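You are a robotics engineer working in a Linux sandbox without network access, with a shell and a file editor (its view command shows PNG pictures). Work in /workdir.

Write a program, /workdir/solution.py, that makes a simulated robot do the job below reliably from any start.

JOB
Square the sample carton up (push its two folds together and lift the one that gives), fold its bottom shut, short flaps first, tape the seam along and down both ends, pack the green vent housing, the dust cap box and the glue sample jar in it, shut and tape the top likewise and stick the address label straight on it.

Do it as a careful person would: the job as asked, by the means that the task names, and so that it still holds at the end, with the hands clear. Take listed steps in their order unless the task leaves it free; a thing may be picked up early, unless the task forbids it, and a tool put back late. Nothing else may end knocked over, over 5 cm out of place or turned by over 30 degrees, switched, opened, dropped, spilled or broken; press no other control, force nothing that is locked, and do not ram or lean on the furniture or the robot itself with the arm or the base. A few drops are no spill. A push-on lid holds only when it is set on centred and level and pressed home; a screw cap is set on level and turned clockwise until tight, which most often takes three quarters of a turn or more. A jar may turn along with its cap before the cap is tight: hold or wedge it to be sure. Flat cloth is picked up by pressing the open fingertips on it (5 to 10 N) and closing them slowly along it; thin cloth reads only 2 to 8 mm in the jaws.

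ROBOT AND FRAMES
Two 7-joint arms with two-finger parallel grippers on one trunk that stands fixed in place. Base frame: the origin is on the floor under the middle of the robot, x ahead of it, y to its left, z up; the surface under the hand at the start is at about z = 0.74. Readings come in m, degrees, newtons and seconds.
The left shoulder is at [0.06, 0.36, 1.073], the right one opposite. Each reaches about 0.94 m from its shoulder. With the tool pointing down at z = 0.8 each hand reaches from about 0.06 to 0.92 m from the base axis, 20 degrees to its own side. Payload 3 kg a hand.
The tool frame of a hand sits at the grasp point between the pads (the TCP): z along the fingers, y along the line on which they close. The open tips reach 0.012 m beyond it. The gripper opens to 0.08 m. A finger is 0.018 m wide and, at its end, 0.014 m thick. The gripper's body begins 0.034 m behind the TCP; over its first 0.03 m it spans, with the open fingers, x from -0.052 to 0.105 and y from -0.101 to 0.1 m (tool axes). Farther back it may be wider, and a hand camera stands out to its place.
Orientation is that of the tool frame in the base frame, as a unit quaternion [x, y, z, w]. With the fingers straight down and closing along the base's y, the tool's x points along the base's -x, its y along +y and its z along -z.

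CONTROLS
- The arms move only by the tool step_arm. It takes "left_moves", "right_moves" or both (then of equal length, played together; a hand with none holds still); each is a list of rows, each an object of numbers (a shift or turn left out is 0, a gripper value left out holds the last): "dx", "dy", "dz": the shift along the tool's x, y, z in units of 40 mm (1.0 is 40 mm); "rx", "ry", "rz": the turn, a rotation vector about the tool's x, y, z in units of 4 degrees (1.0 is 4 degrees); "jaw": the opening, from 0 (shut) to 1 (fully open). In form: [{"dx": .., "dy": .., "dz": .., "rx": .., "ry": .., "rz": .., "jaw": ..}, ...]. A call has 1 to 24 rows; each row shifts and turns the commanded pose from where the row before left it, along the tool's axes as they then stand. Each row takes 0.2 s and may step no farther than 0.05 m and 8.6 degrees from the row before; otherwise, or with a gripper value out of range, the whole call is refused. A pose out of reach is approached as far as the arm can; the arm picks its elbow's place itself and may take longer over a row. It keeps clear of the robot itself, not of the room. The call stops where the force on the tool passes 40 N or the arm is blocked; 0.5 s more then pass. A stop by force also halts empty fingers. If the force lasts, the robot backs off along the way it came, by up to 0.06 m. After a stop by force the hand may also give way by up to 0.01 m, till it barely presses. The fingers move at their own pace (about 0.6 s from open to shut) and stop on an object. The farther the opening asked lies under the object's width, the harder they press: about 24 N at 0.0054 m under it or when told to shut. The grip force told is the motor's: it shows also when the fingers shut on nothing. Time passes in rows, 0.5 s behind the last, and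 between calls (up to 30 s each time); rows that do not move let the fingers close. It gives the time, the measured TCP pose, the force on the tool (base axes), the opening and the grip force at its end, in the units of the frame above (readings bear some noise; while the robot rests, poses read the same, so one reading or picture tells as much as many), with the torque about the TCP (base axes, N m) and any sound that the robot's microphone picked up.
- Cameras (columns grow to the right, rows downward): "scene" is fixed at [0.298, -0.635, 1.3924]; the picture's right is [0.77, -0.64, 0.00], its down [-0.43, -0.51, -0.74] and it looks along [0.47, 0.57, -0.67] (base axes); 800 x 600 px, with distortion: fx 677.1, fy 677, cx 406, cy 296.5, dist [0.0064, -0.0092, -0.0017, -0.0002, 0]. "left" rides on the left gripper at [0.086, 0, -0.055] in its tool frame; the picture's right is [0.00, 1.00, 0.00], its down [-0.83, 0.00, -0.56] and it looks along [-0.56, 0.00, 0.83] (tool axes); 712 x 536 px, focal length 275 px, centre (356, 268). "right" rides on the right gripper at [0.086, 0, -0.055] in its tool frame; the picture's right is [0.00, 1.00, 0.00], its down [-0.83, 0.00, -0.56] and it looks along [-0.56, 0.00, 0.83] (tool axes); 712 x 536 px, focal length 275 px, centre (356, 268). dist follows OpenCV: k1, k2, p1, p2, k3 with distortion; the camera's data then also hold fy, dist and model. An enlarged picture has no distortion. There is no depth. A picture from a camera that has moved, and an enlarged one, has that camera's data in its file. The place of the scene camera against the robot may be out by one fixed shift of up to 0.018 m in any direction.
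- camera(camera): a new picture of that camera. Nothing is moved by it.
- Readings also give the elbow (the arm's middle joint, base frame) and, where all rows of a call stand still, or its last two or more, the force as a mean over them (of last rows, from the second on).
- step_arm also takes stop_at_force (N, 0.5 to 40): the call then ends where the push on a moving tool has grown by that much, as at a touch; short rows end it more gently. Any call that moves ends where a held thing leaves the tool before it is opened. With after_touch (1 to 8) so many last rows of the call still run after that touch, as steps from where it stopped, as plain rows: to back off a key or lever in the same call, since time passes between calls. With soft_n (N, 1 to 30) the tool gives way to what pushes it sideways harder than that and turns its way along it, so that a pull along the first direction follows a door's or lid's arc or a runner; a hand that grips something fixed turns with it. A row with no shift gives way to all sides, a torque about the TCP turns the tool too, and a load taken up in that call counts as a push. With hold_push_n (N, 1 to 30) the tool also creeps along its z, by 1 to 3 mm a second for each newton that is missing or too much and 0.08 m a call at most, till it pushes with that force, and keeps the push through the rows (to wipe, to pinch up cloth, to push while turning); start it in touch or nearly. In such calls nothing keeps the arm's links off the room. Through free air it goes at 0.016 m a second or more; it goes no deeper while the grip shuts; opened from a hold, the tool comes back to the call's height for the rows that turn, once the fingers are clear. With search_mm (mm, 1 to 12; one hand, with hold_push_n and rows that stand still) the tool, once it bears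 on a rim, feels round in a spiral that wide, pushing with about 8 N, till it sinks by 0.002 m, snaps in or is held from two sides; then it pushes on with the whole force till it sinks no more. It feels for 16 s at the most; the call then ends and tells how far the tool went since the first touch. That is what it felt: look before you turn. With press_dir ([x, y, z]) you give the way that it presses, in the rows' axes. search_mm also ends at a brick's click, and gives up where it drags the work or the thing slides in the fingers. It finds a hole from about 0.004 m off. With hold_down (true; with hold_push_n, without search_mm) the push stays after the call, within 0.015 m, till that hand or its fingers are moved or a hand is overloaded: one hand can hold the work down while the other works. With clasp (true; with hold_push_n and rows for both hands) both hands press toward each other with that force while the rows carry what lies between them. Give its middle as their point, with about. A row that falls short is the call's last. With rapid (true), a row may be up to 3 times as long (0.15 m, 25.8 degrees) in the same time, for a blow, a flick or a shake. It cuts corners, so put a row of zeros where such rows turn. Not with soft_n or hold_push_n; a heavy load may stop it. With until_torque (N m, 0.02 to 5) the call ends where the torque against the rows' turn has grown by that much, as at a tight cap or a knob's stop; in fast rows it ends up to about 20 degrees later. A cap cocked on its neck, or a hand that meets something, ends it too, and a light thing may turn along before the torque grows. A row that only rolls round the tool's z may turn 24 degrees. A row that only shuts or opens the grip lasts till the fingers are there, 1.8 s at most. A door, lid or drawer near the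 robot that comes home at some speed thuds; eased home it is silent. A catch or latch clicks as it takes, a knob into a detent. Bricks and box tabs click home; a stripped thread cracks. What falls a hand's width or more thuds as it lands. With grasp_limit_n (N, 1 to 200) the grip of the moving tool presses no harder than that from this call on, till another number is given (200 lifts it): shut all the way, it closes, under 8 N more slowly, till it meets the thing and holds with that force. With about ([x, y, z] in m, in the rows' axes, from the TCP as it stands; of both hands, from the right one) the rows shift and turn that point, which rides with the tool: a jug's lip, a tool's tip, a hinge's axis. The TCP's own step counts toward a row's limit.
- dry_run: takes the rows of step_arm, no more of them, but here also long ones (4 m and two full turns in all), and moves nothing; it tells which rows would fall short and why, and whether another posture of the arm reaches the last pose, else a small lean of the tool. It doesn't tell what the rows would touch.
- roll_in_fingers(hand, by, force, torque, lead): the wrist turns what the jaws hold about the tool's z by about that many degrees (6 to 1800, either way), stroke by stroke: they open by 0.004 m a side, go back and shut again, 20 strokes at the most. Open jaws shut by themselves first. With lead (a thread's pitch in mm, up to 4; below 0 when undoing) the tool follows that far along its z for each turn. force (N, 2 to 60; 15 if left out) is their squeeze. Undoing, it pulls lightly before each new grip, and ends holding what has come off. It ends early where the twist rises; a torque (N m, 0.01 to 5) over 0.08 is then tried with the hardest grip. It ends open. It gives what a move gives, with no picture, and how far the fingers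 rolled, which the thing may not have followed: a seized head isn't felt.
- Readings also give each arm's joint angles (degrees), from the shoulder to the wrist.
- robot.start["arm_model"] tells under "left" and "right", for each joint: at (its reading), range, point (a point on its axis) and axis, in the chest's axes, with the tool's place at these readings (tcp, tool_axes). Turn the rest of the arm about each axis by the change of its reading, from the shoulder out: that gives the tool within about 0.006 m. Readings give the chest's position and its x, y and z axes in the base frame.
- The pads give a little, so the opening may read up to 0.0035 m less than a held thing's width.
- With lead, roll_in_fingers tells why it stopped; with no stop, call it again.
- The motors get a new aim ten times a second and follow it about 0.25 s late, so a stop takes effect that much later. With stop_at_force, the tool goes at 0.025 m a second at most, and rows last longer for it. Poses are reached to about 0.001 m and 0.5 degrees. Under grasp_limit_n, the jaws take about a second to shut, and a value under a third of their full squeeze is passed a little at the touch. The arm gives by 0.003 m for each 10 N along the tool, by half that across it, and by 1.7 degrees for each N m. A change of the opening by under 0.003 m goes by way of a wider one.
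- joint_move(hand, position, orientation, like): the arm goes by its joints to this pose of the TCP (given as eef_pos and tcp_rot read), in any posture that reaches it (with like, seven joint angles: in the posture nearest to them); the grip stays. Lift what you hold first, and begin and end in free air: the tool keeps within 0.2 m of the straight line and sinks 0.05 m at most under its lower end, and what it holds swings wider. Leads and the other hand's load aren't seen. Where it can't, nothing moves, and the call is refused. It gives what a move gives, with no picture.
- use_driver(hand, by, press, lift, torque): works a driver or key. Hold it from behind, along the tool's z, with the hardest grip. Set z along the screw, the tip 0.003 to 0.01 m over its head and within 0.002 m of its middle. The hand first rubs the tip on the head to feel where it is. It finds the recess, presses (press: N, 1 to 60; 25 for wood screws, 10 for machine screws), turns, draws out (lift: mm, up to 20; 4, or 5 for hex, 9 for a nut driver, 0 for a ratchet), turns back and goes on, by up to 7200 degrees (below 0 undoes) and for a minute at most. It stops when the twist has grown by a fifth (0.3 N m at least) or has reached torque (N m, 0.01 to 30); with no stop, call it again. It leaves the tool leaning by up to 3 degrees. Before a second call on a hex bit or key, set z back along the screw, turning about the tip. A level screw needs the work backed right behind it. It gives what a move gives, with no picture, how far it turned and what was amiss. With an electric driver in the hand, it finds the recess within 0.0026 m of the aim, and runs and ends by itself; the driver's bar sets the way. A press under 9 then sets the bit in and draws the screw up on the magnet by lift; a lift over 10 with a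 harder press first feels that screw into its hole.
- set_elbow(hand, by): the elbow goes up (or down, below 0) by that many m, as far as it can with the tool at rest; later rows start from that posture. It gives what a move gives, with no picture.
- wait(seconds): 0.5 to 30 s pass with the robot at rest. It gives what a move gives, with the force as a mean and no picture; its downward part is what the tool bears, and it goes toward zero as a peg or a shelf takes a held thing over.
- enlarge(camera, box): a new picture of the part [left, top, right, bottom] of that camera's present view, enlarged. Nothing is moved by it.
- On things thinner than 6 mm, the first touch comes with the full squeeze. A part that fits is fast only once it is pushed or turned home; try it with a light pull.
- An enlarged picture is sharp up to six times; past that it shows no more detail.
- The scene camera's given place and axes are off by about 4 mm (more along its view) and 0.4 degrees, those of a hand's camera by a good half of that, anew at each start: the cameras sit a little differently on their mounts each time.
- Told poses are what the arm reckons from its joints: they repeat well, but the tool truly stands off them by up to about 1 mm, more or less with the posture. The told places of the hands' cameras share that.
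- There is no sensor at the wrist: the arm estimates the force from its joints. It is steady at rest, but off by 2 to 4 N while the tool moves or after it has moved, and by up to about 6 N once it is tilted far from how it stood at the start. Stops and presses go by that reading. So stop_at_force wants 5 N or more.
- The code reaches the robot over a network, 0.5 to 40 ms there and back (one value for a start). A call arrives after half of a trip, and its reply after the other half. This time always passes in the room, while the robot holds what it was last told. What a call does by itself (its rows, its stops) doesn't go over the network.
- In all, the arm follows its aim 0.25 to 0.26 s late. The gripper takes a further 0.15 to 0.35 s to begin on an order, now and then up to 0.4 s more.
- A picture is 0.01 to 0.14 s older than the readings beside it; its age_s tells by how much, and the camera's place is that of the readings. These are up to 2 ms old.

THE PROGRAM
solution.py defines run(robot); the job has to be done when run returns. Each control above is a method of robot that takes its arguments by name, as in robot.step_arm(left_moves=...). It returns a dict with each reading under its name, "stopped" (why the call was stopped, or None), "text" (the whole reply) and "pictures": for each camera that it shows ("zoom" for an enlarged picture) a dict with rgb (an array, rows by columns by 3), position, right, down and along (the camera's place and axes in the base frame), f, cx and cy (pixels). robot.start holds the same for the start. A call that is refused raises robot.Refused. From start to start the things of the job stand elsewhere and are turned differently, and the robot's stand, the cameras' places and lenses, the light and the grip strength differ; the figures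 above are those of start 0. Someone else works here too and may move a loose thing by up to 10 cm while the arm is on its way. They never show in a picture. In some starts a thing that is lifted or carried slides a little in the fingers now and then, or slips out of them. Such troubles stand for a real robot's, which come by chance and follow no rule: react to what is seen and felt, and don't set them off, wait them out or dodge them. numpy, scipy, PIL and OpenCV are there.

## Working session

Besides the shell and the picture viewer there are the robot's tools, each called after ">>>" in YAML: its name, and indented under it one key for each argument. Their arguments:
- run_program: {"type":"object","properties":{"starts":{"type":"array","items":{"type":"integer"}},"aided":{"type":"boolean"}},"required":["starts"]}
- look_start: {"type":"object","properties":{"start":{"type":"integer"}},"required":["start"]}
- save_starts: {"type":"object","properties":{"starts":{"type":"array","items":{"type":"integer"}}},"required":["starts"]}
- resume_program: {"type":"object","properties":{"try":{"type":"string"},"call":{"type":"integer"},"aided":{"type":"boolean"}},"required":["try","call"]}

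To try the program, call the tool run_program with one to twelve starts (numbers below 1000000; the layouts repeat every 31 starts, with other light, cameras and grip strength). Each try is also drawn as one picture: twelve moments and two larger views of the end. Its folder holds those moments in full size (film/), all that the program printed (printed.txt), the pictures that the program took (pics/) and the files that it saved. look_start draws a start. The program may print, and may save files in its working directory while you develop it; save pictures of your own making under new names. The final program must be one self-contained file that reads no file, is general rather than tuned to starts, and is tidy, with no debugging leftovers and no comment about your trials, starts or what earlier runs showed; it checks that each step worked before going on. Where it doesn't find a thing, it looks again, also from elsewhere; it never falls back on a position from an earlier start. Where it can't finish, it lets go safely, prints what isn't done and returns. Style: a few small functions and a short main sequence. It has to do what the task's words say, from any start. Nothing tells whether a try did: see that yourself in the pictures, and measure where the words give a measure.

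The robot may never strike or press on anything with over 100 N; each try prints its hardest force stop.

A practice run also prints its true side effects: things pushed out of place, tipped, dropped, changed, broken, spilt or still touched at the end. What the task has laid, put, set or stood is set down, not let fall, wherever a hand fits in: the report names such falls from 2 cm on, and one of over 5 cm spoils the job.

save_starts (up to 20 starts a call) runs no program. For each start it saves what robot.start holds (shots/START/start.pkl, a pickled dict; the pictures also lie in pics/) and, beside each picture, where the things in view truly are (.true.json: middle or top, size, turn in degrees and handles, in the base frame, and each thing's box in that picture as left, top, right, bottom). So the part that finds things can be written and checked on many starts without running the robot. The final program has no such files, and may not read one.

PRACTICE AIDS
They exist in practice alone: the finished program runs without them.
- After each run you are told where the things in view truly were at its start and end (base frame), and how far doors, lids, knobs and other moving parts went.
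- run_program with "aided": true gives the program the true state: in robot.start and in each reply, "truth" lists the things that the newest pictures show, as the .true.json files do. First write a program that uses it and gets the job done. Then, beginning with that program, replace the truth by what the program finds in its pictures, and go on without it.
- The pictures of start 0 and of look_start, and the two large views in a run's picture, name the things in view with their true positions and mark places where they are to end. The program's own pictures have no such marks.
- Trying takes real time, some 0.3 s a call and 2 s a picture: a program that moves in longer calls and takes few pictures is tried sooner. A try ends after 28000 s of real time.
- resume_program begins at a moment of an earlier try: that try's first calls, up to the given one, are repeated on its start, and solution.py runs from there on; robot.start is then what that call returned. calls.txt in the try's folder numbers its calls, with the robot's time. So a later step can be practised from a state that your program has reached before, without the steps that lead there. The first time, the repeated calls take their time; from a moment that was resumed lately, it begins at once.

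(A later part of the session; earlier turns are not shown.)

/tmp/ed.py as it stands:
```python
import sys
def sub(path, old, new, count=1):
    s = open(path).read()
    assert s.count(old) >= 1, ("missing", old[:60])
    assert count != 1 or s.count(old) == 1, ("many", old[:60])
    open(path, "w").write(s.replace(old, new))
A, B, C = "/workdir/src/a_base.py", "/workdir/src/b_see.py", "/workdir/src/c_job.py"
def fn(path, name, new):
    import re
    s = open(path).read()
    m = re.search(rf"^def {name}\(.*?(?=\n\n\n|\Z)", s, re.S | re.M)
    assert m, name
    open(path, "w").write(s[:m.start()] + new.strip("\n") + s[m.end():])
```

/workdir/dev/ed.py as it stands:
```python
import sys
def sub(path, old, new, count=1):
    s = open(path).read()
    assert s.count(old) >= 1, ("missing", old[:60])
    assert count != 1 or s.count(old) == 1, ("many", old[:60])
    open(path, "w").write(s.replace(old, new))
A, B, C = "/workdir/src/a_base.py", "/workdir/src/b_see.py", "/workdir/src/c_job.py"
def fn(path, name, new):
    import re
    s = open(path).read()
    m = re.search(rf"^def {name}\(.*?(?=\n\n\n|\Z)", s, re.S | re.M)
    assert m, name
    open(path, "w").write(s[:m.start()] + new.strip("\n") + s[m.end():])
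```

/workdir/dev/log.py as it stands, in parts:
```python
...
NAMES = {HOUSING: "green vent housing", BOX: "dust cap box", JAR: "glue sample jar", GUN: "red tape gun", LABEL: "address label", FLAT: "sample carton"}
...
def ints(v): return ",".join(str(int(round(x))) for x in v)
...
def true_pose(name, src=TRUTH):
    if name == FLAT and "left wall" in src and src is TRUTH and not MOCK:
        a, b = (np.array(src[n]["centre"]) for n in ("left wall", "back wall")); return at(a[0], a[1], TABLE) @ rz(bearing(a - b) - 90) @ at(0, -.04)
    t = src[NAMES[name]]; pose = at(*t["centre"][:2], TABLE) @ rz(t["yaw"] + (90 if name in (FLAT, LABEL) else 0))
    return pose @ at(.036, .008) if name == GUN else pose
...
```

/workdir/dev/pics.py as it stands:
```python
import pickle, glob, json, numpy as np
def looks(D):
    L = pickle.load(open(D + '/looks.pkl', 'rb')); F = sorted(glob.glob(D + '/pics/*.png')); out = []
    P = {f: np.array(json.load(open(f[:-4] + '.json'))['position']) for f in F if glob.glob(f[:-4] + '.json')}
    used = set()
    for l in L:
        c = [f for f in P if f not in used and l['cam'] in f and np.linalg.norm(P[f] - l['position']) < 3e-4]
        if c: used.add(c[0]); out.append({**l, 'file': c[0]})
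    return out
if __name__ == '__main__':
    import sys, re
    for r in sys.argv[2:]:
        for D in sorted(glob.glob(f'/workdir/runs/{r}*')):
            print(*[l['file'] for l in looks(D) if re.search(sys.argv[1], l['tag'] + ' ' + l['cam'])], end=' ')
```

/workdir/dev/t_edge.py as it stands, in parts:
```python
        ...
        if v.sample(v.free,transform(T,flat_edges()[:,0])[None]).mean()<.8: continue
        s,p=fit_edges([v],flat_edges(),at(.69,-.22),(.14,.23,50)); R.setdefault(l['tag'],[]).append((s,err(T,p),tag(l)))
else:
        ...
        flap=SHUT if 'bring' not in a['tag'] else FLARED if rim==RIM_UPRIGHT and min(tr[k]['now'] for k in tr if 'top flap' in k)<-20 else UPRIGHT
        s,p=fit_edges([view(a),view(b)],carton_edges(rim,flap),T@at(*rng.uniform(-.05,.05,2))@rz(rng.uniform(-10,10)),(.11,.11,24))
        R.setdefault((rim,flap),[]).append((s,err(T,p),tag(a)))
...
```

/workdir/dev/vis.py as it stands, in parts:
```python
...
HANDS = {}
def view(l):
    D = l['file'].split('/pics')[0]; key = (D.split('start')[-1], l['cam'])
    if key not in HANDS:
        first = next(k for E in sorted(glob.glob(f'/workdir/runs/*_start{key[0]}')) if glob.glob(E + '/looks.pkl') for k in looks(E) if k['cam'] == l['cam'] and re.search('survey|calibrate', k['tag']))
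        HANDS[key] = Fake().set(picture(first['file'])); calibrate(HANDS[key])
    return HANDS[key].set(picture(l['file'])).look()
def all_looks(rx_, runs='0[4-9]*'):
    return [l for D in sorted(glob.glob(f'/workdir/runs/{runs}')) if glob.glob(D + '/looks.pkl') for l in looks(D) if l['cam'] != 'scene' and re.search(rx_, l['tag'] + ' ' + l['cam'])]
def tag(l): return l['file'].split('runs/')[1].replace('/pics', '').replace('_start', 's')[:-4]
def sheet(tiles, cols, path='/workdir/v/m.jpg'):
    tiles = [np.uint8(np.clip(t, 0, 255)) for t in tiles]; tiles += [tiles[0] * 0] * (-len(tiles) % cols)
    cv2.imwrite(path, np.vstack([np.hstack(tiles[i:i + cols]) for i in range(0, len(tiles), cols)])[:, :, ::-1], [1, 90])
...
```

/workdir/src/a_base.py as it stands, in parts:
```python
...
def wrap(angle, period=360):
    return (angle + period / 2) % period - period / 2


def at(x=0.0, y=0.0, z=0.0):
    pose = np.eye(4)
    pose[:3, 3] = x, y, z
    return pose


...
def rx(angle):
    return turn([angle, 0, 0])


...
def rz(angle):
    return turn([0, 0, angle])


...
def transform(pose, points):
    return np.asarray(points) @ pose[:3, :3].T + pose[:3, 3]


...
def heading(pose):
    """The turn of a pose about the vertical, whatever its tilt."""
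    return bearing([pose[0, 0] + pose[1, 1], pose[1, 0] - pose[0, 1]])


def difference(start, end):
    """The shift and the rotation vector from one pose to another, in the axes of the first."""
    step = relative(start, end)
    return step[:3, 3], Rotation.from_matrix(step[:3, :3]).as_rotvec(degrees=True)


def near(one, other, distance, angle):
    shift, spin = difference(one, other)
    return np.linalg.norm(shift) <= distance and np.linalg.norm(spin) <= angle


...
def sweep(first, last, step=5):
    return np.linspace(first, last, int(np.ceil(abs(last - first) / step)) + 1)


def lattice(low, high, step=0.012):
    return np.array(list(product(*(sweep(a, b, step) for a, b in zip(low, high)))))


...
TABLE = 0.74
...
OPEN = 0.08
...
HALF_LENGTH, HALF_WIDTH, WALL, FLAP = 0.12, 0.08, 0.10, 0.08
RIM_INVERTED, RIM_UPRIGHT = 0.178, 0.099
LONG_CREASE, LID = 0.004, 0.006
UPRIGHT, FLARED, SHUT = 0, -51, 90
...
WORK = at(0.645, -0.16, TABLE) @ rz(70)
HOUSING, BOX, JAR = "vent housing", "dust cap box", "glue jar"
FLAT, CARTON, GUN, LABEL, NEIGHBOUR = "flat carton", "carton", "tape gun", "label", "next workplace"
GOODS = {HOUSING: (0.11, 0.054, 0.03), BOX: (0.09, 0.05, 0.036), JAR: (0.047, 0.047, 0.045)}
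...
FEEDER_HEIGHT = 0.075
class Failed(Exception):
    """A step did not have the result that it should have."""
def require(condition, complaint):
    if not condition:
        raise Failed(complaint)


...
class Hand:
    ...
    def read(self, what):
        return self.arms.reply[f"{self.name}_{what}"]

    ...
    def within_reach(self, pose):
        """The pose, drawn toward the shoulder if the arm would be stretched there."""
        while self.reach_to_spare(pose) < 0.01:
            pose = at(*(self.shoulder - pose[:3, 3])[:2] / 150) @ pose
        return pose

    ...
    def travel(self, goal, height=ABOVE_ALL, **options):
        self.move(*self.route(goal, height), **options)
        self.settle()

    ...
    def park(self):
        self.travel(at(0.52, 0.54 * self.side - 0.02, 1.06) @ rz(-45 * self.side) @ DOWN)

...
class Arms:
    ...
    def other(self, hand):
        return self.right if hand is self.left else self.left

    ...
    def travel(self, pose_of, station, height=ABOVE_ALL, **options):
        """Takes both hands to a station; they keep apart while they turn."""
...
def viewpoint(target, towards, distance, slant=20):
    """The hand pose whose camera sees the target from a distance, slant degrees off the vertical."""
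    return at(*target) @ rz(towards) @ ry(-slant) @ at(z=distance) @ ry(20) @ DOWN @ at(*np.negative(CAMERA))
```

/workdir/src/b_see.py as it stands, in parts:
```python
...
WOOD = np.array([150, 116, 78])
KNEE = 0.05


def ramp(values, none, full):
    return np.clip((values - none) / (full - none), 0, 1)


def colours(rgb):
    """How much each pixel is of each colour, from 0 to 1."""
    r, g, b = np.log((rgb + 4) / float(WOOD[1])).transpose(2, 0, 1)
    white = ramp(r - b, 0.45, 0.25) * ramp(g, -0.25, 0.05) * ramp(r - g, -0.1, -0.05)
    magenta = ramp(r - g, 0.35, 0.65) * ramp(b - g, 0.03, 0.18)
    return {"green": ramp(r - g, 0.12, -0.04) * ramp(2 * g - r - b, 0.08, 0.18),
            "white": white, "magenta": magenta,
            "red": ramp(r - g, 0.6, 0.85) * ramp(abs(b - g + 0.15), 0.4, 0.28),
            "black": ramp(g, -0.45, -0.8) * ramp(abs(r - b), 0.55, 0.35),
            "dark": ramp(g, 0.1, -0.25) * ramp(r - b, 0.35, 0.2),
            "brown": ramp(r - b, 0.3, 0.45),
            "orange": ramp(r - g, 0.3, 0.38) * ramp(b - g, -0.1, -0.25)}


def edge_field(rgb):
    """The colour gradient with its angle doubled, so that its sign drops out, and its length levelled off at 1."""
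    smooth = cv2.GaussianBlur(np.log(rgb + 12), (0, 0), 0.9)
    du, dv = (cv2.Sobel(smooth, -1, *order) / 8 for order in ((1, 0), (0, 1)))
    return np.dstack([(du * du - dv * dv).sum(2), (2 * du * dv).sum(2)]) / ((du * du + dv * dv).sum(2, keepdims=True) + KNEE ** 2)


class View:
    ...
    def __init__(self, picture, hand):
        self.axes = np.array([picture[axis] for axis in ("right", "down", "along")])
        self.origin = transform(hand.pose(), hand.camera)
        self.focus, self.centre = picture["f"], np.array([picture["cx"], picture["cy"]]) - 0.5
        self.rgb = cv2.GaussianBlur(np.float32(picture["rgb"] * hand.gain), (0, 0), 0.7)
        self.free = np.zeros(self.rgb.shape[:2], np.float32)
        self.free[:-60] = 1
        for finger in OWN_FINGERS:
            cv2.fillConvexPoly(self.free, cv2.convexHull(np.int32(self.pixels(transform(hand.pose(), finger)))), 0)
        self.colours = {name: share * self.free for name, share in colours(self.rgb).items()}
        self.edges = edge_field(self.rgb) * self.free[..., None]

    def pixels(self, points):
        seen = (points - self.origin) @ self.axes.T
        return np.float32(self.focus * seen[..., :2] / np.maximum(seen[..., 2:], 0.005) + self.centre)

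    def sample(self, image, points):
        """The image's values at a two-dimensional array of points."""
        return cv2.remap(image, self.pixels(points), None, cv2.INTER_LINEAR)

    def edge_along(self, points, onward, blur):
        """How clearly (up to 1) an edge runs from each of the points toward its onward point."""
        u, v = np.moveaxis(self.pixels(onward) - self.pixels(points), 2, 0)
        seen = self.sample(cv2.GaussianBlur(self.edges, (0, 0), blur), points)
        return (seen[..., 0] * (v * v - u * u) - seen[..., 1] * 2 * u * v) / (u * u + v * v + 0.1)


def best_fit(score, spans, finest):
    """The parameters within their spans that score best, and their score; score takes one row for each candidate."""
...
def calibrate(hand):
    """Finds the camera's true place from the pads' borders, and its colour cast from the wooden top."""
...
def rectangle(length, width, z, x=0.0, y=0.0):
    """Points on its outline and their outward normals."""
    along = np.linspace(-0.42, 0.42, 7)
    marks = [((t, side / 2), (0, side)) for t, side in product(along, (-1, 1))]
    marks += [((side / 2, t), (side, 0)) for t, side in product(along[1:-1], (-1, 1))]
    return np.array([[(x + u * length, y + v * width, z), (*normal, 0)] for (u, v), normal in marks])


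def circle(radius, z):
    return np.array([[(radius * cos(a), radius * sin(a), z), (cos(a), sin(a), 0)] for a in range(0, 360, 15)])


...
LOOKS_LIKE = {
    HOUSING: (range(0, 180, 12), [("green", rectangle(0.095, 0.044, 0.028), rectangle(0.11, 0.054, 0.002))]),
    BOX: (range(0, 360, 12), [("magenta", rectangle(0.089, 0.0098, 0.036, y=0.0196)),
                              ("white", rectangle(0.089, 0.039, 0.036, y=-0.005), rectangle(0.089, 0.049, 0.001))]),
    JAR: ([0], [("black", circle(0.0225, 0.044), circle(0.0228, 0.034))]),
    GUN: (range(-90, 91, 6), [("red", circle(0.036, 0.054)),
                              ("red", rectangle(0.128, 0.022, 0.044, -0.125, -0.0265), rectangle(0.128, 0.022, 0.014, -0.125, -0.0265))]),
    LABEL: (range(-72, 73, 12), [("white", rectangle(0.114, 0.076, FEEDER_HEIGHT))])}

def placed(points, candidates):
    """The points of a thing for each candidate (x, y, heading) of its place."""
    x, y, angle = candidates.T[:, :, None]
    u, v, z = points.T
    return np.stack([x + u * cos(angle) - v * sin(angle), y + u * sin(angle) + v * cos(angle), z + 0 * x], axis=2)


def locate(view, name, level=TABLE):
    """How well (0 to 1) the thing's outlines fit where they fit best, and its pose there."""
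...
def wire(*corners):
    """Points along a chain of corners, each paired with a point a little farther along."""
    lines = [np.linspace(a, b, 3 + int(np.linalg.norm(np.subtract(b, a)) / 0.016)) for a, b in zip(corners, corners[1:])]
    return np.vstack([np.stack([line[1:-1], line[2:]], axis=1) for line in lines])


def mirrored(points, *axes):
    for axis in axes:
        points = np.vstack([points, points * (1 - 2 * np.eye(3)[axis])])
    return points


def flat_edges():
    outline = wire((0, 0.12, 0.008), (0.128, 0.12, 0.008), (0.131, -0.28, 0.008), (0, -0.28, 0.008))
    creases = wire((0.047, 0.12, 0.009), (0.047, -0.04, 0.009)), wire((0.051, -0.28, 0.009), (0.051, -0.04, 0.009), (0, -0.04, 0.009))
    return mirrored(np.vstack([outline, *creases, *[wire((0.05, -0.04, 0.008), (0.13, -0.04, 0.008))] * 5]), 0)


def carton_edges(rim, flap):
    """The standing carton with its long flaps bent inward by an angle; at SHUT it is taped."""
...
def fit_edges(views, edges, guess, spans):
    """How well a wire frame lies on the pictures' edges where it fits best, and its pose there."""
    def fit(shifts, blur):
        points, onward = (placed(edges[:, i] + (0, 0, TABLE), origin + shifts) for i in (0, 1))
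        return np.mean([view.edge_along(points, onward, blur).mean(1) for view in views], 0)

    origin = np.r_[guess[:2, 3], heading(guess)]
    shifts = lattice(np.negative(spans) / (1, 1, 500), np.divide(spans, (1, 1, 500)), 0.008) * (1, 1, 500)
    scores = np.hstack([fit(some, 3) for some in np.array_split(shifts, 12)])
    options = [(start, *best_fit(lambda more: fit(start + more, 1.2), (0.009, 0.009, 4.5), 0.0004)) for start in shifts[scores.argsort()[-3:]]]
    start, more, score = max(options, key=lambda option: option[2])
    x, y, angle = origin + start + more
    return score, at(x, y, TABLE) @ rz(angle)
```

```bash
cd /workdir && python3 - <<'E'
exec(open('/workdir/dev/ed.py').read())
s=open(B).read().replace('-0.04, 0.00','-0.042, 0.00'); open(B,'w').write(s)
sub(B,'''{name: share * self.free for name, share in colours(self.rgb).items()}''','''{name: ndimage.grey_closing(share, 7) * self.free for name, share in colours(self.rgb).items()}''')
sub(B,'''rectangle(0.114, 0.076, FEEDER_HEIGHT))])''','''rectangle(0.114, 0.076, FEEDER_HEIGHT))])''')
E
python3 dev/t_loc.py 'survey|find<' '0[457][07]*'; sed 's/T@at(\*rng.uniform(-.05,.05,2))/T@at(*rng.choice([-1,1],2)*rng.permutation([.15,.03]))/; s/at(.69,-.22),(.14,.23,50)/T@at(0,.15),(.14,.12,50)/; s/\[:4\])/[:0], sorted(round(float(x[0]),2) for x in r)[-3:])/' dev/t_edge.py > /tmp/b.py; python3 /tmp/b.py carton '0[4-9]*' 2>/dev/null;  python3 /tmp/b.py flat '047*' 2>/dev/null
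```

```text
vent housing full 42 ok 42 mean [0.2 0.1 0.2] sd [1.8 1.2 0.5] max [3.9 3.  1.5]
   lowest full [(0.78, True, '057s47/031_left'), (0.89, True, '047s42/003_right'), (0.89, True, '047s31/002_left'), (0.89, True, '057s51/005_left')]
   highest wrong [(0.71, '-33,-1,-3', 0.6, '057s45/003_right'), (0.68, '578,24,19', 0.0, '057s47/218_left'), (0.66, '-460,164,-7', 0.0, '057s51/019_left'), (0.58, '41,-1,-5', 0.2, '057s51/051_right')]
dust cap box full 37 ok 36 mean [-0.2  0.1 -0.2] sd [1.4 1.5 0.7] max [3.6 4.8 3.7]
   lowest full [(0.68, True, '047s37/002_left'), (0.73, True, '057s47/002_left'), (0.83, True, '057s47/019_left'), (0.85, True, '070s45/201_left')]
   highest wrong [(0.97, '-1,5,-4', 1.0, '057s47/031_left'), (0.76, '5,5,0', 0.8, '057s51/051_right'), (0.38, '7,45,0', 0.4, '057s51/003_right'), (0.37, '38,1,1', 0.4, '057s45/023_right')]
glue jar full 52 ok 51 mean [-0.2  0.1  0. ] sd [2.1 1.7 0. ] max [5.2 4.7 0. ]
   lowest full [(0.73, True, '047s40/003_right'), (0.74, True, '047s41/003_right'), (0.77, True, '047s37/003_right'), (0.81, True, '057s51/003_right')]
   highest wrong [(1.0, '5,-3,0', 1.0, '057s47/006_left'), (0.81, '3,6,0', 0.6, '047s42/003_right'), (0.72, '-227,217,0', 0.0, '057s47/320_left'), (0.63, '48,-197,0', 0.2, '070s45/201_left')]
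tape gun full 17 ok 17 mean [ 1.1  1.7 -0. ] sd [1.2 0.8 0.6] max [3.5 3.3 1. ]
   lowest full [(0.86, True, '047s31/003_right'), (0.86, True, '047s36/003_right'), (0.87, True, '047s34/006_right'), (0.88, True, '057s47/007_right')]
   highest wrong [(0.91, '999,999,999', 0.0, '057s51/051_right'), (0.87, '999,999,999', 0.0, '057s51/044_right'), (0.86, '999,999,999', 0.0, '047s38/003_right'), (0.86, '999,999,999', 0.0, '047s40/003_right')]
label full 41 ok 39 mean [-0.4 -0.5  0.1] sd [1.6 1.8 0.5] max [3.7 3.8 1.5]
   lowest full [(0.49, False, '047s37/003_right'), (0.5, True, '047s41/003_right'), (0.52, True, '047s35/003_right'), (0.59, True, '047s34/002_left')]
   highest wrong [(0.68, '10,2,0', 1.0, '057s45/023_right'), (0.56, '-80,-373,-23', 0.6, '057s45/003_right'), (0.55, '-144,393,1', 0.0, '057s51/019_left'), (0.55, '-3,-28,-1', 0.5, '057s51/023_left')]
39.052250146865845
(0.178, 0) 0 / 8 score 0.00-0.00 mean [nan nan nan] sd [nan nan nan] wrong [] [0.26, 0.28, 0.3]
(0.178, 90) 0 / 4 score 0.00-0.00 mean [nan nan nan] sd [nan nan nan] wrong [] [0.14, 0.16, 0.26]
(0.099, 0) 0 / 3 score 0.00-0.00 mean [nan nan nan] sd [nan nan nan] wrong [] [0.14, 0.16, 0.26]
(0.099, -51) 0 / 3 score 0.00-0.00 mean [nan nan nan] sd [nan nan nan] wrong [] [0.14, 0.2, 0.2]
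(0.099, 90) 0 / 3 score 0.00-0.00 mean [nan nan nan] sd [nan nan nan] wrong [] [0.13, 0.17, 0.21]
24.144989490509033
survey 0 / 13 score 0.00-0.00 mean [nan nan nan] sd [nan nan nan] wrong [] [0.24, 0.24, 0.33]
18.157161474227905
```

```bash
cd /workdir && cat > dev/ov.py <<'E'
exec(open('/workdir/dev/vis.py').read())
t=[]; L={tag(l):l for l in all_looks('.')}
for a in sys.argv[1:]:
    g,n=a.split(':'); n=globals()[n]; l=L[g]; v=view(l); s,p=locate(v,n); print(a,round(float(s),2),(np.array(HANDS[(g.split('s')[1].split('/')[0],l['cam'])].camera)*1000).round(1))
    c=v.pixels(transform(p,(0,0,.03))); k=3; M=np.float32([[k,0,195-k*c[0]],[0,k,195-k*c[1]]]); im=cv2.warpAffine(v.rgb,M,(390,390))
    P=np.vstack([o[:,0] for c_,*os in LOOKS_LIKE[n][1] for o in os])
    for T,col in ((p,(0,255,255)),)+(((true_pose(n,l['truth']),(255,0,0)),) if NAMES[n] in l['truth'] else ()):
        for q in v.pixels(transform(T,P)): cv2.circle(im,tuple(np.int32(np.round(M@np.r_[q,1]))),1,col,-1)
    t.append(im)
sheet(t,4)
E
python3 dev/ov.py 057s47/031_left:BOX 057s47/006_left:JAR 057s47/320_left:JAR 057s47/218_left:HOUSING 047s34/002_left:LABEL 057s45/023_right:LABEL 057s45/003_right:LABEL 070s45/201_left:JAR
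```

```text
057s47/031_left:BOX 0.97 [ 85.6   1.5 -54.8]
057s47/006_left:JAR 1.0 [ 85.6   1.5 -54.8]
057s47/320_left:JAR 0.72 [ 85.6   1.5 -54.8]
057s47/218_left:HOUSING 0.68 [ 85.6   1.5 -54.8]
047s34/002_left:LABEL 0.59 [ 85.1  -1.5 -53.7]
057s45/023_right:LABEL 0.68 [ 83.6   0.4 -49. ]
057s45/003_right:LABEL 0.56 [ 83.6   0.4 -49. ]
070s45/201_left:JAR 0.63 [ 83.7  -0.4 -56.5]
```

View /workdir/v/m.jpg

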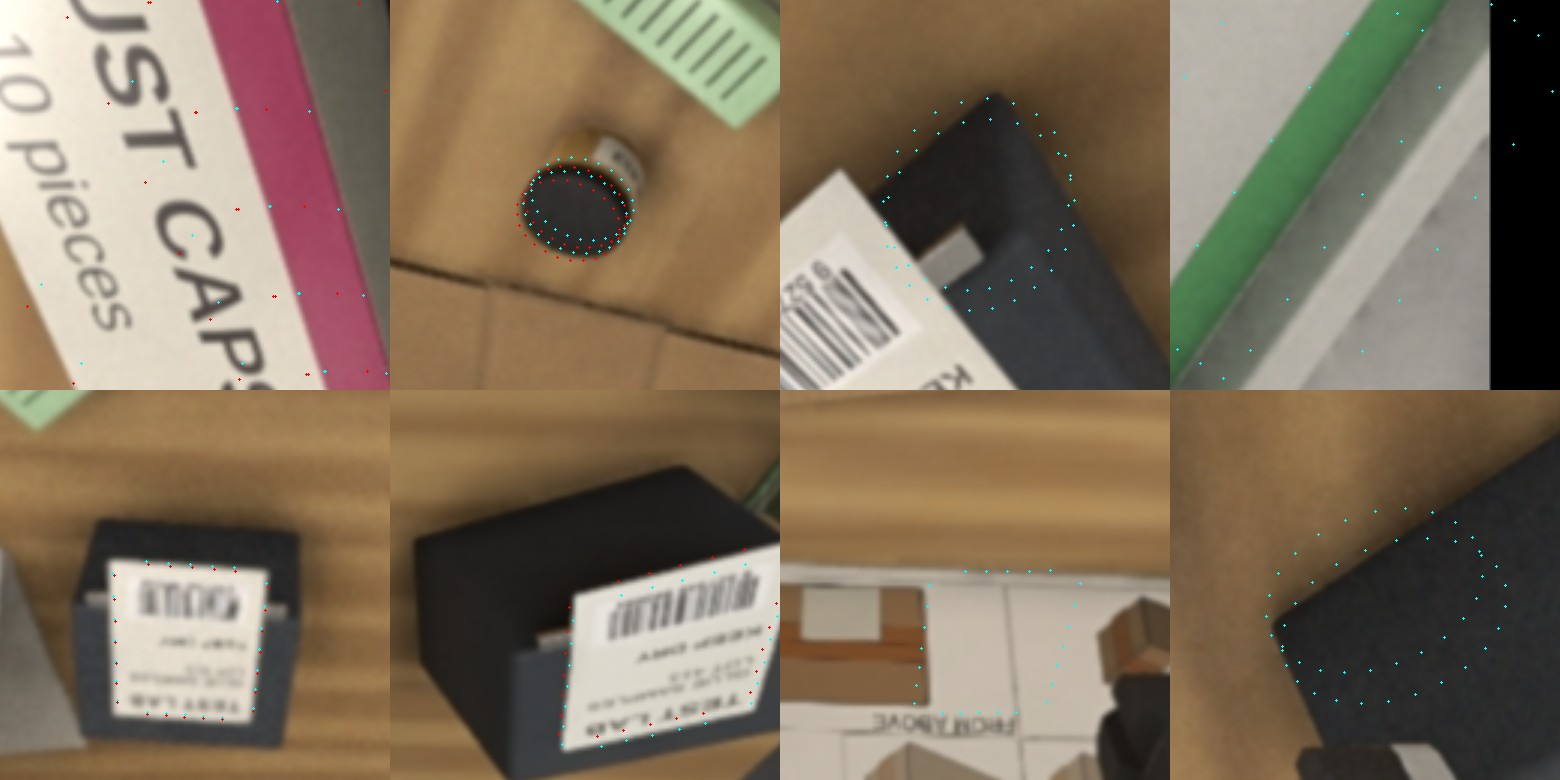

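```bash
cd /workdir; cat > /tmp/a.py <<'E'
exec(open('/workdir/dev/vis.py').read())
L=all_looks('check_|label_in|peel','070*')
t=[]
for l in L:
    print(tag(l),l['tag']); t.append(cv2.resize(view(l).rgb,(356,268)))
sheet(t,4)
E
python3 /tmp/a.py
```

```text
070s45/138_left check_tape<tape_seam
070s45/139_right check_tape<tape_seam
070s45/190_left check_packed<pack_one
070s45/224_left check_packed<pack_one
070s45/239_left check_packed<pack_one
070s45/258_left check_short_flaps<fold_shut
070s45/259_right check_short_flaps<fold_shut
070s45/310_left check_tape<tape_seam
070s45/311_right check_tape<tape_seam
070s45/317_left find<peel_label
070s45/322_left label_in_hand<peel_label
070s45/341_right check_label<stick_label
```

View /workdir/v/m.jpg

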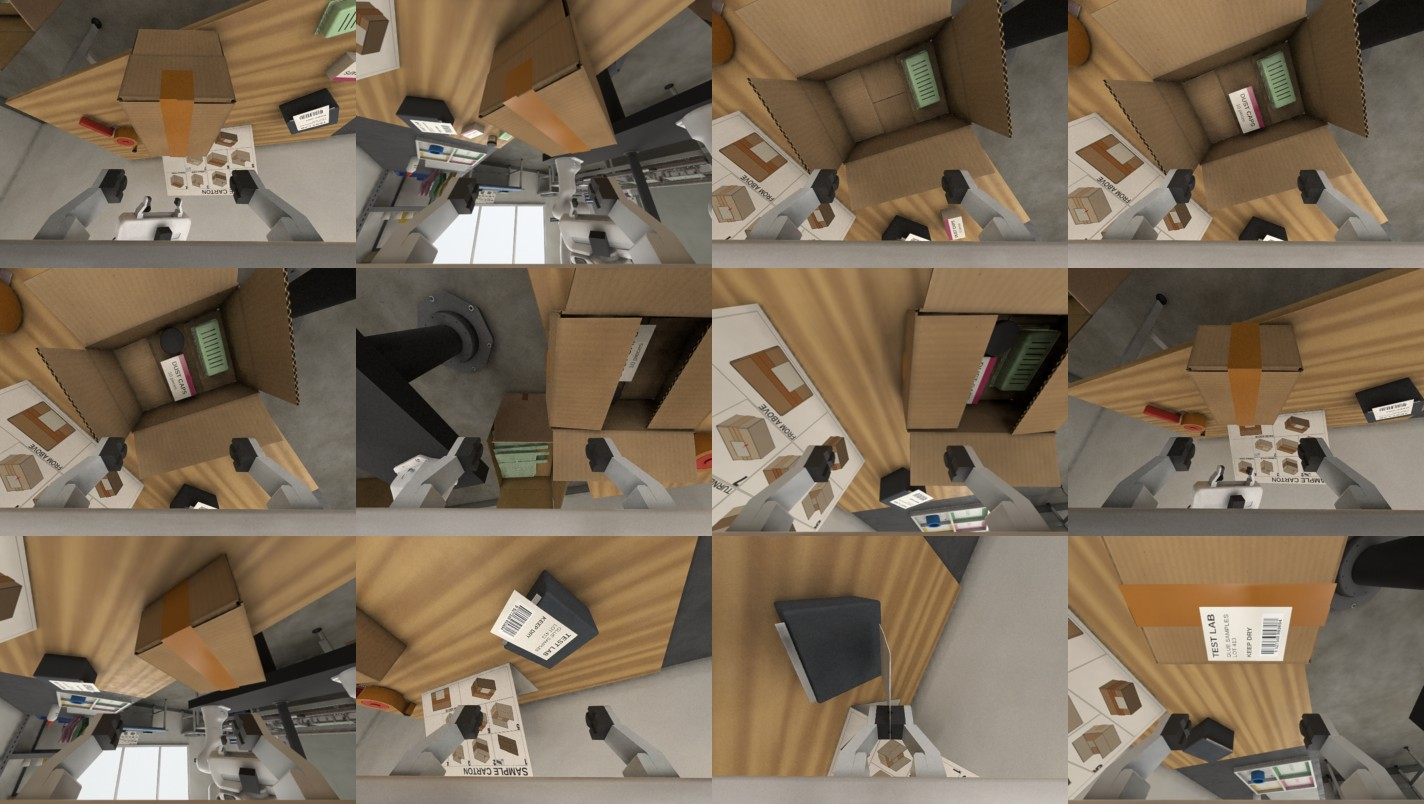

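```bash
cd /workdir && python3 - <<'E'
exec(open('/workdir/dev/ed.py').read())
sub(B,'\nKNEE = 0.05',''); sub(B,'KNEE ** 2','0.0025')
sub(B,'''"green": ramp(r - g, 0.12, -0.04) *''','''"green": ramp(abs(r - g + 0.2), 0.32, 0.16) *''')
sub(B,'''[("white", rectangle(0.114, 0.076, FEEDER_HEIGHT))])''','''[("white", rectangle(0.115, 0.077, FEEDER_HEIGHT))])''')
fn(B,'locate','''
def locate(view, name, left_end, level=TABLE):
    """How well (0 to 1) the thing's outlines fit where they fit best, and its pose there."""
    headings, parts = LOOKS_LIKE[name]

    def fit(candidates, band):
        def stands_out(colour, outline):
            inner, outer = (placed(outline[:, 0] + way * outline[:, 1] + (0, 0, level), candidates) for way in (-band, band))
            around = view.colours["dark"] * 0.7 + 0.3 - 0.3 * view.colours[colour] if (name, level) == (LABEL, TABLE) else 1 - view.colours[colour]
            return view.sample(view.colours[colour], inner) * view.sample(around, outer)

        return np.mean([np.max([stands_out(colour, outline) for outline in outlines], 0).mean(1) for colour, *outlines in parts], 0)

    colour, outline = parts[0][:2]
    spots = lattice((0.53, -0.92, level + outline[0, 0, 2]), (0.98, left_end, level + outline[0, 0, 2]), 0.008)
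    spots = spots[view.sample(cv2.dilate(view.colours[colour], np.ones((131 if name == BOX else 7,) * 2)), spots[None])[0] > 0.5]
    if not len(spots):
        return 0, at()
    candidates = [spots * (1, 1, 0) + (0, 0, angle) for angle in headings]
    start = np.vstack(candidates)[np.argmax([fit(some, 0.006) for some in candidates])]
    shift, _ = best_fit(lambda shifts: sum(fit(start + shifts, band) for band in (0.001, 0.0025, 0.004)), (0.012, 0.012, 12), 0.0003)
    x, y, angle = start + shift
    return fit(np.array([(x, y, angle)]), 0.005)[0], at(x, y, level) @ rz(angle)
''')
sub(B,'''    return score, at(x, y, TABLE) @ rz(angle)''','''    return score / 0.45, at(x, y, TABLE) @ rz(angle)''')
sub(B,'"""How well a wire frame lies','"""How well (0 to about 1) a wire frame lies')
open(B,'a').write('''

# Finding the things and checking the work

SURE, LIKELY, POSSIBLE = 0.85, 0.72, 0.45


def sight(view, bench, name):
    if name == FLAT:
        return fit_edges([view], flat_edges(), at(0.69, bench[FLAT][1, 3] if FLAT in bench else -0.22), (0.15, 0.2, 56))
    return locate(view, name, bench[NEIGHBOUR][1, 3] + 0.07)


def find(bench, name, hand):
    """Looks for a thing from where the hand is and, if need be, from round its last place."""
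    last, start = bench[name], hand.aim
    score, pose = sight(hand.look(), bench, name)
    if score < (POSSIBLE if near(last, pose, 0.008, 180) else SURE):
        for y, towards in ((0, -20), (-0.1, -60), (0.1, 20)):
            hand.travel(hand.within_reach(viewpoint(last[:3, 3] + (0, y * hand.side, 0), towards * hand.side, 0.36)), jaw=OPEN)
            score, pose = max((score, pose), sight(hand.look(), bench, name), key=lambda sighting: sighting[0])
            if score > SURE:
                break
        require(score > LIKELY, f"the {name} is not to be seen")
        hand.travel(hand.within_reach(at(z=max(0, TABLE + 0.12 - start[2, 3])) @ start))
    turned = 0 if name == JAR else wrap(heading(pose) - heading(last), 180 if name in GOODS else 360)
    bench[name] = at(*pose[:3, 3]) @ rz(heading(last) + turned)
    return bench[name]


def survey(arms, bench):
    """Finds where the wooden top ends and where the things of the job lie."""
    arms.travel(lambda side: viewpoint((0.72, 0.23 * side - 0.13, TABLE), 0, 0.4), (), jaw=OPEN)
    left, right = (calibrate(hand) for hand in arms.hands)
    top = np.array([lattice((0.56, y, TABLE), (0.86, y, TABLE)) for y in sweep(0.1, 0.6, 0.003)])
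    bench[NEIGHBOUR] = at(*top[np.cumsum(left.sample(left.colours["brown"], top).mean(1) - 0.3).argmax()].mean(0))
    for name in (*GOODS, LABEL, FLAT, GUN):
        hand, view = (arms.right, right) if name in (FLAT, GUN) else (arms.left, left)
        score, bench[name] = sight(view, bench, name)
        if score < SURE:
            bench[name] = at(0.75, {FLAT: -0.22, GUN: -0.6}.get(name, 0.08), TABLE)
            arms.other(hand).park()
            find(bench, name, hand)


def find_carton(arms, bench, rim, flap):
    guess = bench[CARTON]
    for towards, spans in ((65, (0.04, 0.04, 12)), (65, (0.13, 0.13, 36)), (80, (0.13, 0.13, 36))):
        arms.travel(lambda side: viewpoint(transform(guess, (0, 0, rim)), -towards * side, 0.38, 36), (), jaw=OPEN)
        score, pose = fit_edges([hand.look() for hand in arms.hands], carton_edges(rim, flap), guess, spans)
        if score > LIKELY - 0.08 * (flap == SHUT):
            bench[CARTON] = pose
            return pose
    raise Failed("the carton is not to be seen standing as it should")


def is_packed(hand, name):
    for towards in (50, 90, 10):
        hand.travel(hand.within_reach(viewpoint(transform(WORK, (0, 0, 0.03)), towards, 0.3, 5)), TABLE + 0.24, jaw=OPEN)
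        score, pose = locate(hand.look(), name, WORK[1, 3] + HALF_LENGTH, TABLE + LID)
        if score > POSSIBLE and near(WORK, pose, HALF_LENGTH, 180):
            return True
    return False


def short_flap_angle(hand, crease):
    """How far the short flap under the hand is bent inward."""
    angles = sweep(0, 120, 2)
    edges = mirrored(wire((HALF_WIDTH - 0.003, 0, 0), (HALF_WIDTH - 0.003, 0, FLAP), (0, 0, FLAP)), 0)
    flaps = np.array([transform(crease @ at(y=hand.side * HALF_LENGTH) @ rx(hand.side * angle), edges) for angle in angles])
    return angles[hand.look().edge_along(flaps[:, :, 0], flaps[:, :, 1], 2).mean(1).argmax()]


def tape_cover(hand, lid):
    """The shares of the hand's half of the seam, and of its end, that are seen under tape."""
    view = hand.look()
    stretches = (lattice((-0.016, 0, 0), (0.016, HALF_LENGTH - 0.005, 0), 0.004),
                 lattice((-0.016, HALF_LENGTH + 0.003, -0.035), (0.016, HALF_LENGTH + 0.003, -0.008), 0.004))
    return [view.sample(view.colours["orange"], transform(lid, stretch * (1, hand.side, 1))[None]).mean() for stretch in stretches]


def check_tape(arms, lid):
    def before_end(side):
        hand = arms.left if side > 0 else arms.right
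        return hand.within_reach(viewpoint(transform(lid, (0, side * HALF_LENGTH, -LID)), -20 if side > 0 else 125, 0.2, 48))

    arms.travel(before_end, (), lid[2, 3] + 0.094, jaw=OPEN)
    require(np.min([tape_cover(hand, lid) for hand in arms.hands]) > 0.6, "the tape does not cover the seam and both ends")


def label_on_feeder(hand, label):
    view = hand.look()
    return view.sample(view.colours["white"], transform(label, lattice((-0.01, -0.03, 0), (0.05, 0.03, 0)))[None]).mean() > 0.4


def check_label(hand, label):
    hand.travel(viewpoint(label[:3, 3], 70, 0.2), TABLE + 0.2, jaw=OPEN)
    score, pose = locate(hand.look(), LABEL, label[1, 3] + 0.1, label[2, 3] - FEEDER_HEIGHT)
    require(score > POSSIBLE and abs(wrap(heading(pose) - heading(label), 180)) < 8, "the label does not lie straight on the carton")


''')
E
cat > dev/t_chk.py <<'E'
exec(open('/workdir/dev/vis.py').read())
class H:
    def __init__(s,l): s.l=l; s.side=1 if l['cam']=='left' else -1
    def look(s): return view(s.l)
def rim_of(l): return RIM_INVERTED if l['truth']['sample carton']['centre'][2]>.83 else RIM_UPRIGHT
R=sys.argv[1]
print('flaps',[(int(short_flap_angle(H(l),WORK@at(z=rim_of(l)))),[int(v['now']) for k,v in l['truth'].items() if re.match('(left|right) '+('bottom' if rim_of(l)>.15 else 'top'),k)]) for l in all_looks('check_short',R)])
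print('tape',[(tag(l)[:10],ints(np.array(tape_cover(H(l),WORK@at(z=rim_of(l)+LID)))*100)) for l in all_looks('check_tape',R)])
print('feeder',[(l['tag'][:5],bool(label_on_feeder(H(l),T))) for l in all_looks('peel_label',R) for T in [globals().setdefault(tag(l)[:6],true_pose(LABEL,l['truth'])@at(z=FEEDER_HEIGHT))]])
for l in all_looks('check_label',R):
    s,p=locate(view(l),LABEL,0,TABLE+.105-FEEDER_HEIGHT); d=difference(true_pose(LABEL,l['truth']),p); print('label',round(s,2),ints(d[0]*1000),d[1][2].round(1))
for l in all_looks('check_packed',R):
    v=view(l); print(tag(l),[(round(float(s),2),ints(transform(np.linalg.inv(WORK),p[:3,3])[:2]*1000)) for n in GOODS for s,p in [locate(v,n,-.04,TABLE+LID)]])
E
sed -i 's/locate(v,n)/locate(v,n,.45)/' dev/t_loc.py dev/ov.py; python3 dev/t_chk.py '0[4-9]*'; python3 dev/t_loc.py 'survey|find<' '0[457][07]*'
```

```text
flaps [(92, [88, 91]), (90, [88, 91]), (90, [87, 91]), (90, [87, 91]), (86, [83, 90]), (88, [83, 90]), (90, [87, 89]), (88, [87, 89]), (86, [87, 88]), (90, [87, 88]), (82, [83, 88]), (90, [83, 88]), (88, [87, 88]), (88, [87, 88]), (88, [86, 90]), (88, [86, 90]), (88, [87, 90]), (88, [87, 90]), (88, [89, 87]), (90, [89, 87]), (84, [83, 90]), (90, [83, 90])]
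tape [('053s43/137', '100,100'), ('053s43/138', '100,7'), ('055s43/285', '100,0'), ('055s43/286', '100,13'), ('056s43/293', '100,100'), ('056s43/294', '55,100'), ('057s47/163', '100,100'), ('057s47/164', '73,100'), ('057s47/312', '100,100'), ('057s47/313', '53,100'), ('057s51/159', '100,100'), ('057s51/160', '61,100'), ('070s45/138', '100,100'), ('070s45/139', '59,100'), ('070s45/310', '100,100'), ('070s45/311', '53,100')]
feeder [('find<', True), ('label', False), ('find<', True), ('label', False), ('find<', True), ('label', False)]
label 1.0 -1,1,30 0.0
label 1.0 1,1,30 0.0
label 1.0 0,2,30 0.5
053s43/193_left [(0.62, '42,-246'), (0.0, '-70,661'), (0.47, '1,-104')]
054s43/193_left [(0.94, '-11,88'), (0.0, '-70,661'), (0.46, '182,-183')]
054s43/207_left [(0.94, '-11,88'), (0.85, '26,-2'), (0.45, '182,-184')]
055s43/193_left [(0.95, '-8,76'), (0.0, '-70,661'), (0.35, '180,-193')]
055s43/207_left [(0.96, '-9,76'), (0.85, '26,-5'), (0.31, '179,-193')]
055s43/223_left [(0.94, '-9,79'), (0.86, '25,-5'), (0.82, '-50,7')]
057s47/215_left [(0.96, '-8,75'), (0.0, '-70,661'), (0.14, '-41,82')]
057s47/230_left [(0.95, '-8,75'), (0.85, '27,-9'), (0.19, '-41,78')]
057s47/245_left [(0.96, '-7,77'), (0.84, '27,-8'), (0.84, '-48,6')]
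070s45/190_left [(0.94, '-7,76'), (0.0, '-70,661'), (0.25, '30,86')]
070s45/224_left [(0.94, '-7,76'), (0.79, '24,-5'), (0.21, '-45,85')]
070s45/239_left [(0.95, '-6,79'), (0.8, '24,-5'), (0.8, '-48,7')]
vent housing full 42 ok 42 mean [0.1 0.1 0.1] sd [1.6 1.2 0.4] max [3.6 2.8 1. ]
   lowest full [(0.93, True, '057s51/005_left'), (0.93, True, '047s33/002_left'), (0.94, True, '047s42/006_left'), (0.94, True, '047s38/006_left')]
   highest wrong [(0.7, '-32,0,-3', 0.6, '057s45/003_right'), (0.66, '-46,4,-28', 0.5, '057s45/030_right'), (0.6, '0,9,0', 0.5, '047s40/006_left'), (0.58, '39,0,-5', 0.2, '057s51/058_right')]
dust cap box full 37 ok 35 mean [-0.2 -0.1 -0. ] sd [1.4 1.3 0.4] max [3.6 2.9 0.8]
   lowest full [(0.69, True, '047s37/002_left'), (0.73, True, '057s47/002_left'), (0.8, False, '057s47/031_left'), (0.87, True, '047s37/003_right')]
   highest wrong [(1.0, '-1,5,-4', 1.0, '057s47/196_left'), (0.8, '5,5,-1', 0.8, '057s51/051_right'), (0.8, '-1,5,-5', 1.0, '057s47/031_left'), (0.33, '12,122,-14', 0.4, '057s51/003_right')]
glue jar full 52 ok 51 mean [-0.1  0.1  0. ] sd [2.  1.8 0. ] max [5.3 5.7 0. ]
   lowest full [(0.83, True, '057s45/019_left'), (0.85, True, '047s41/003_right'), (0.86, True, '047s32/006_left'), (0.87, True, '047s42/002_left')]
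   highest wrong [(1.0, '-5,-3,0', 1.0, '047s39/003_right'), (0.75, '-228,217,0', 0.0, '057s47/320_left'), (0.7, '-177,267,0', 0.6, '047s42/003_right'), (0.69, '156,-206,0', 0.0, '057s47/019_left')]
tape gun full 17 ok 17 mean [1.1 1.7 0.1] sd [1.2 0.8 0.5] max [3.6 3.4 1. ]
   lowest full [(0.97, True, '047s31/006_right'), (0.98, True, '047s37/007_right'), (0.98, True, '047s32/007_right'), (0.98, True, '047s36/003_right')]
   highest wrong [(0.99, '999,999,999', 0.0, '047s39/003_right'), (0.98, '999,999,999', 0.0, '057s51/003_right'), (0.98, '999,999,999', 0.0, '057s51/051_right'), (0.98, '999,999,999', 0.0, '047s41/003_right')]
label full 41 ok 39 mean [ 0.8 -0.3  0.2] sd [1.8 1.6 0.6] max [3.6 3.5 1.8]
   lowest full [(0.66, True, '047s33/005_left'), (0.71, True, '057s45/030_right'), (0.71, True, '047s38/003_right'), (0.71, True, '070s45/317_left')]
   highest wrong [(0.82, '5,4,2', 1.0, '047s37/003_right'), (0.76, '9,2,0', 1.0, '057s45/023_right'), (0.51, '-180,443,-10', 0.0, '057s47/218_left'), (0.49, '9,2,0', 0.6, '057s45/003_right')]
42.305577993392944
```

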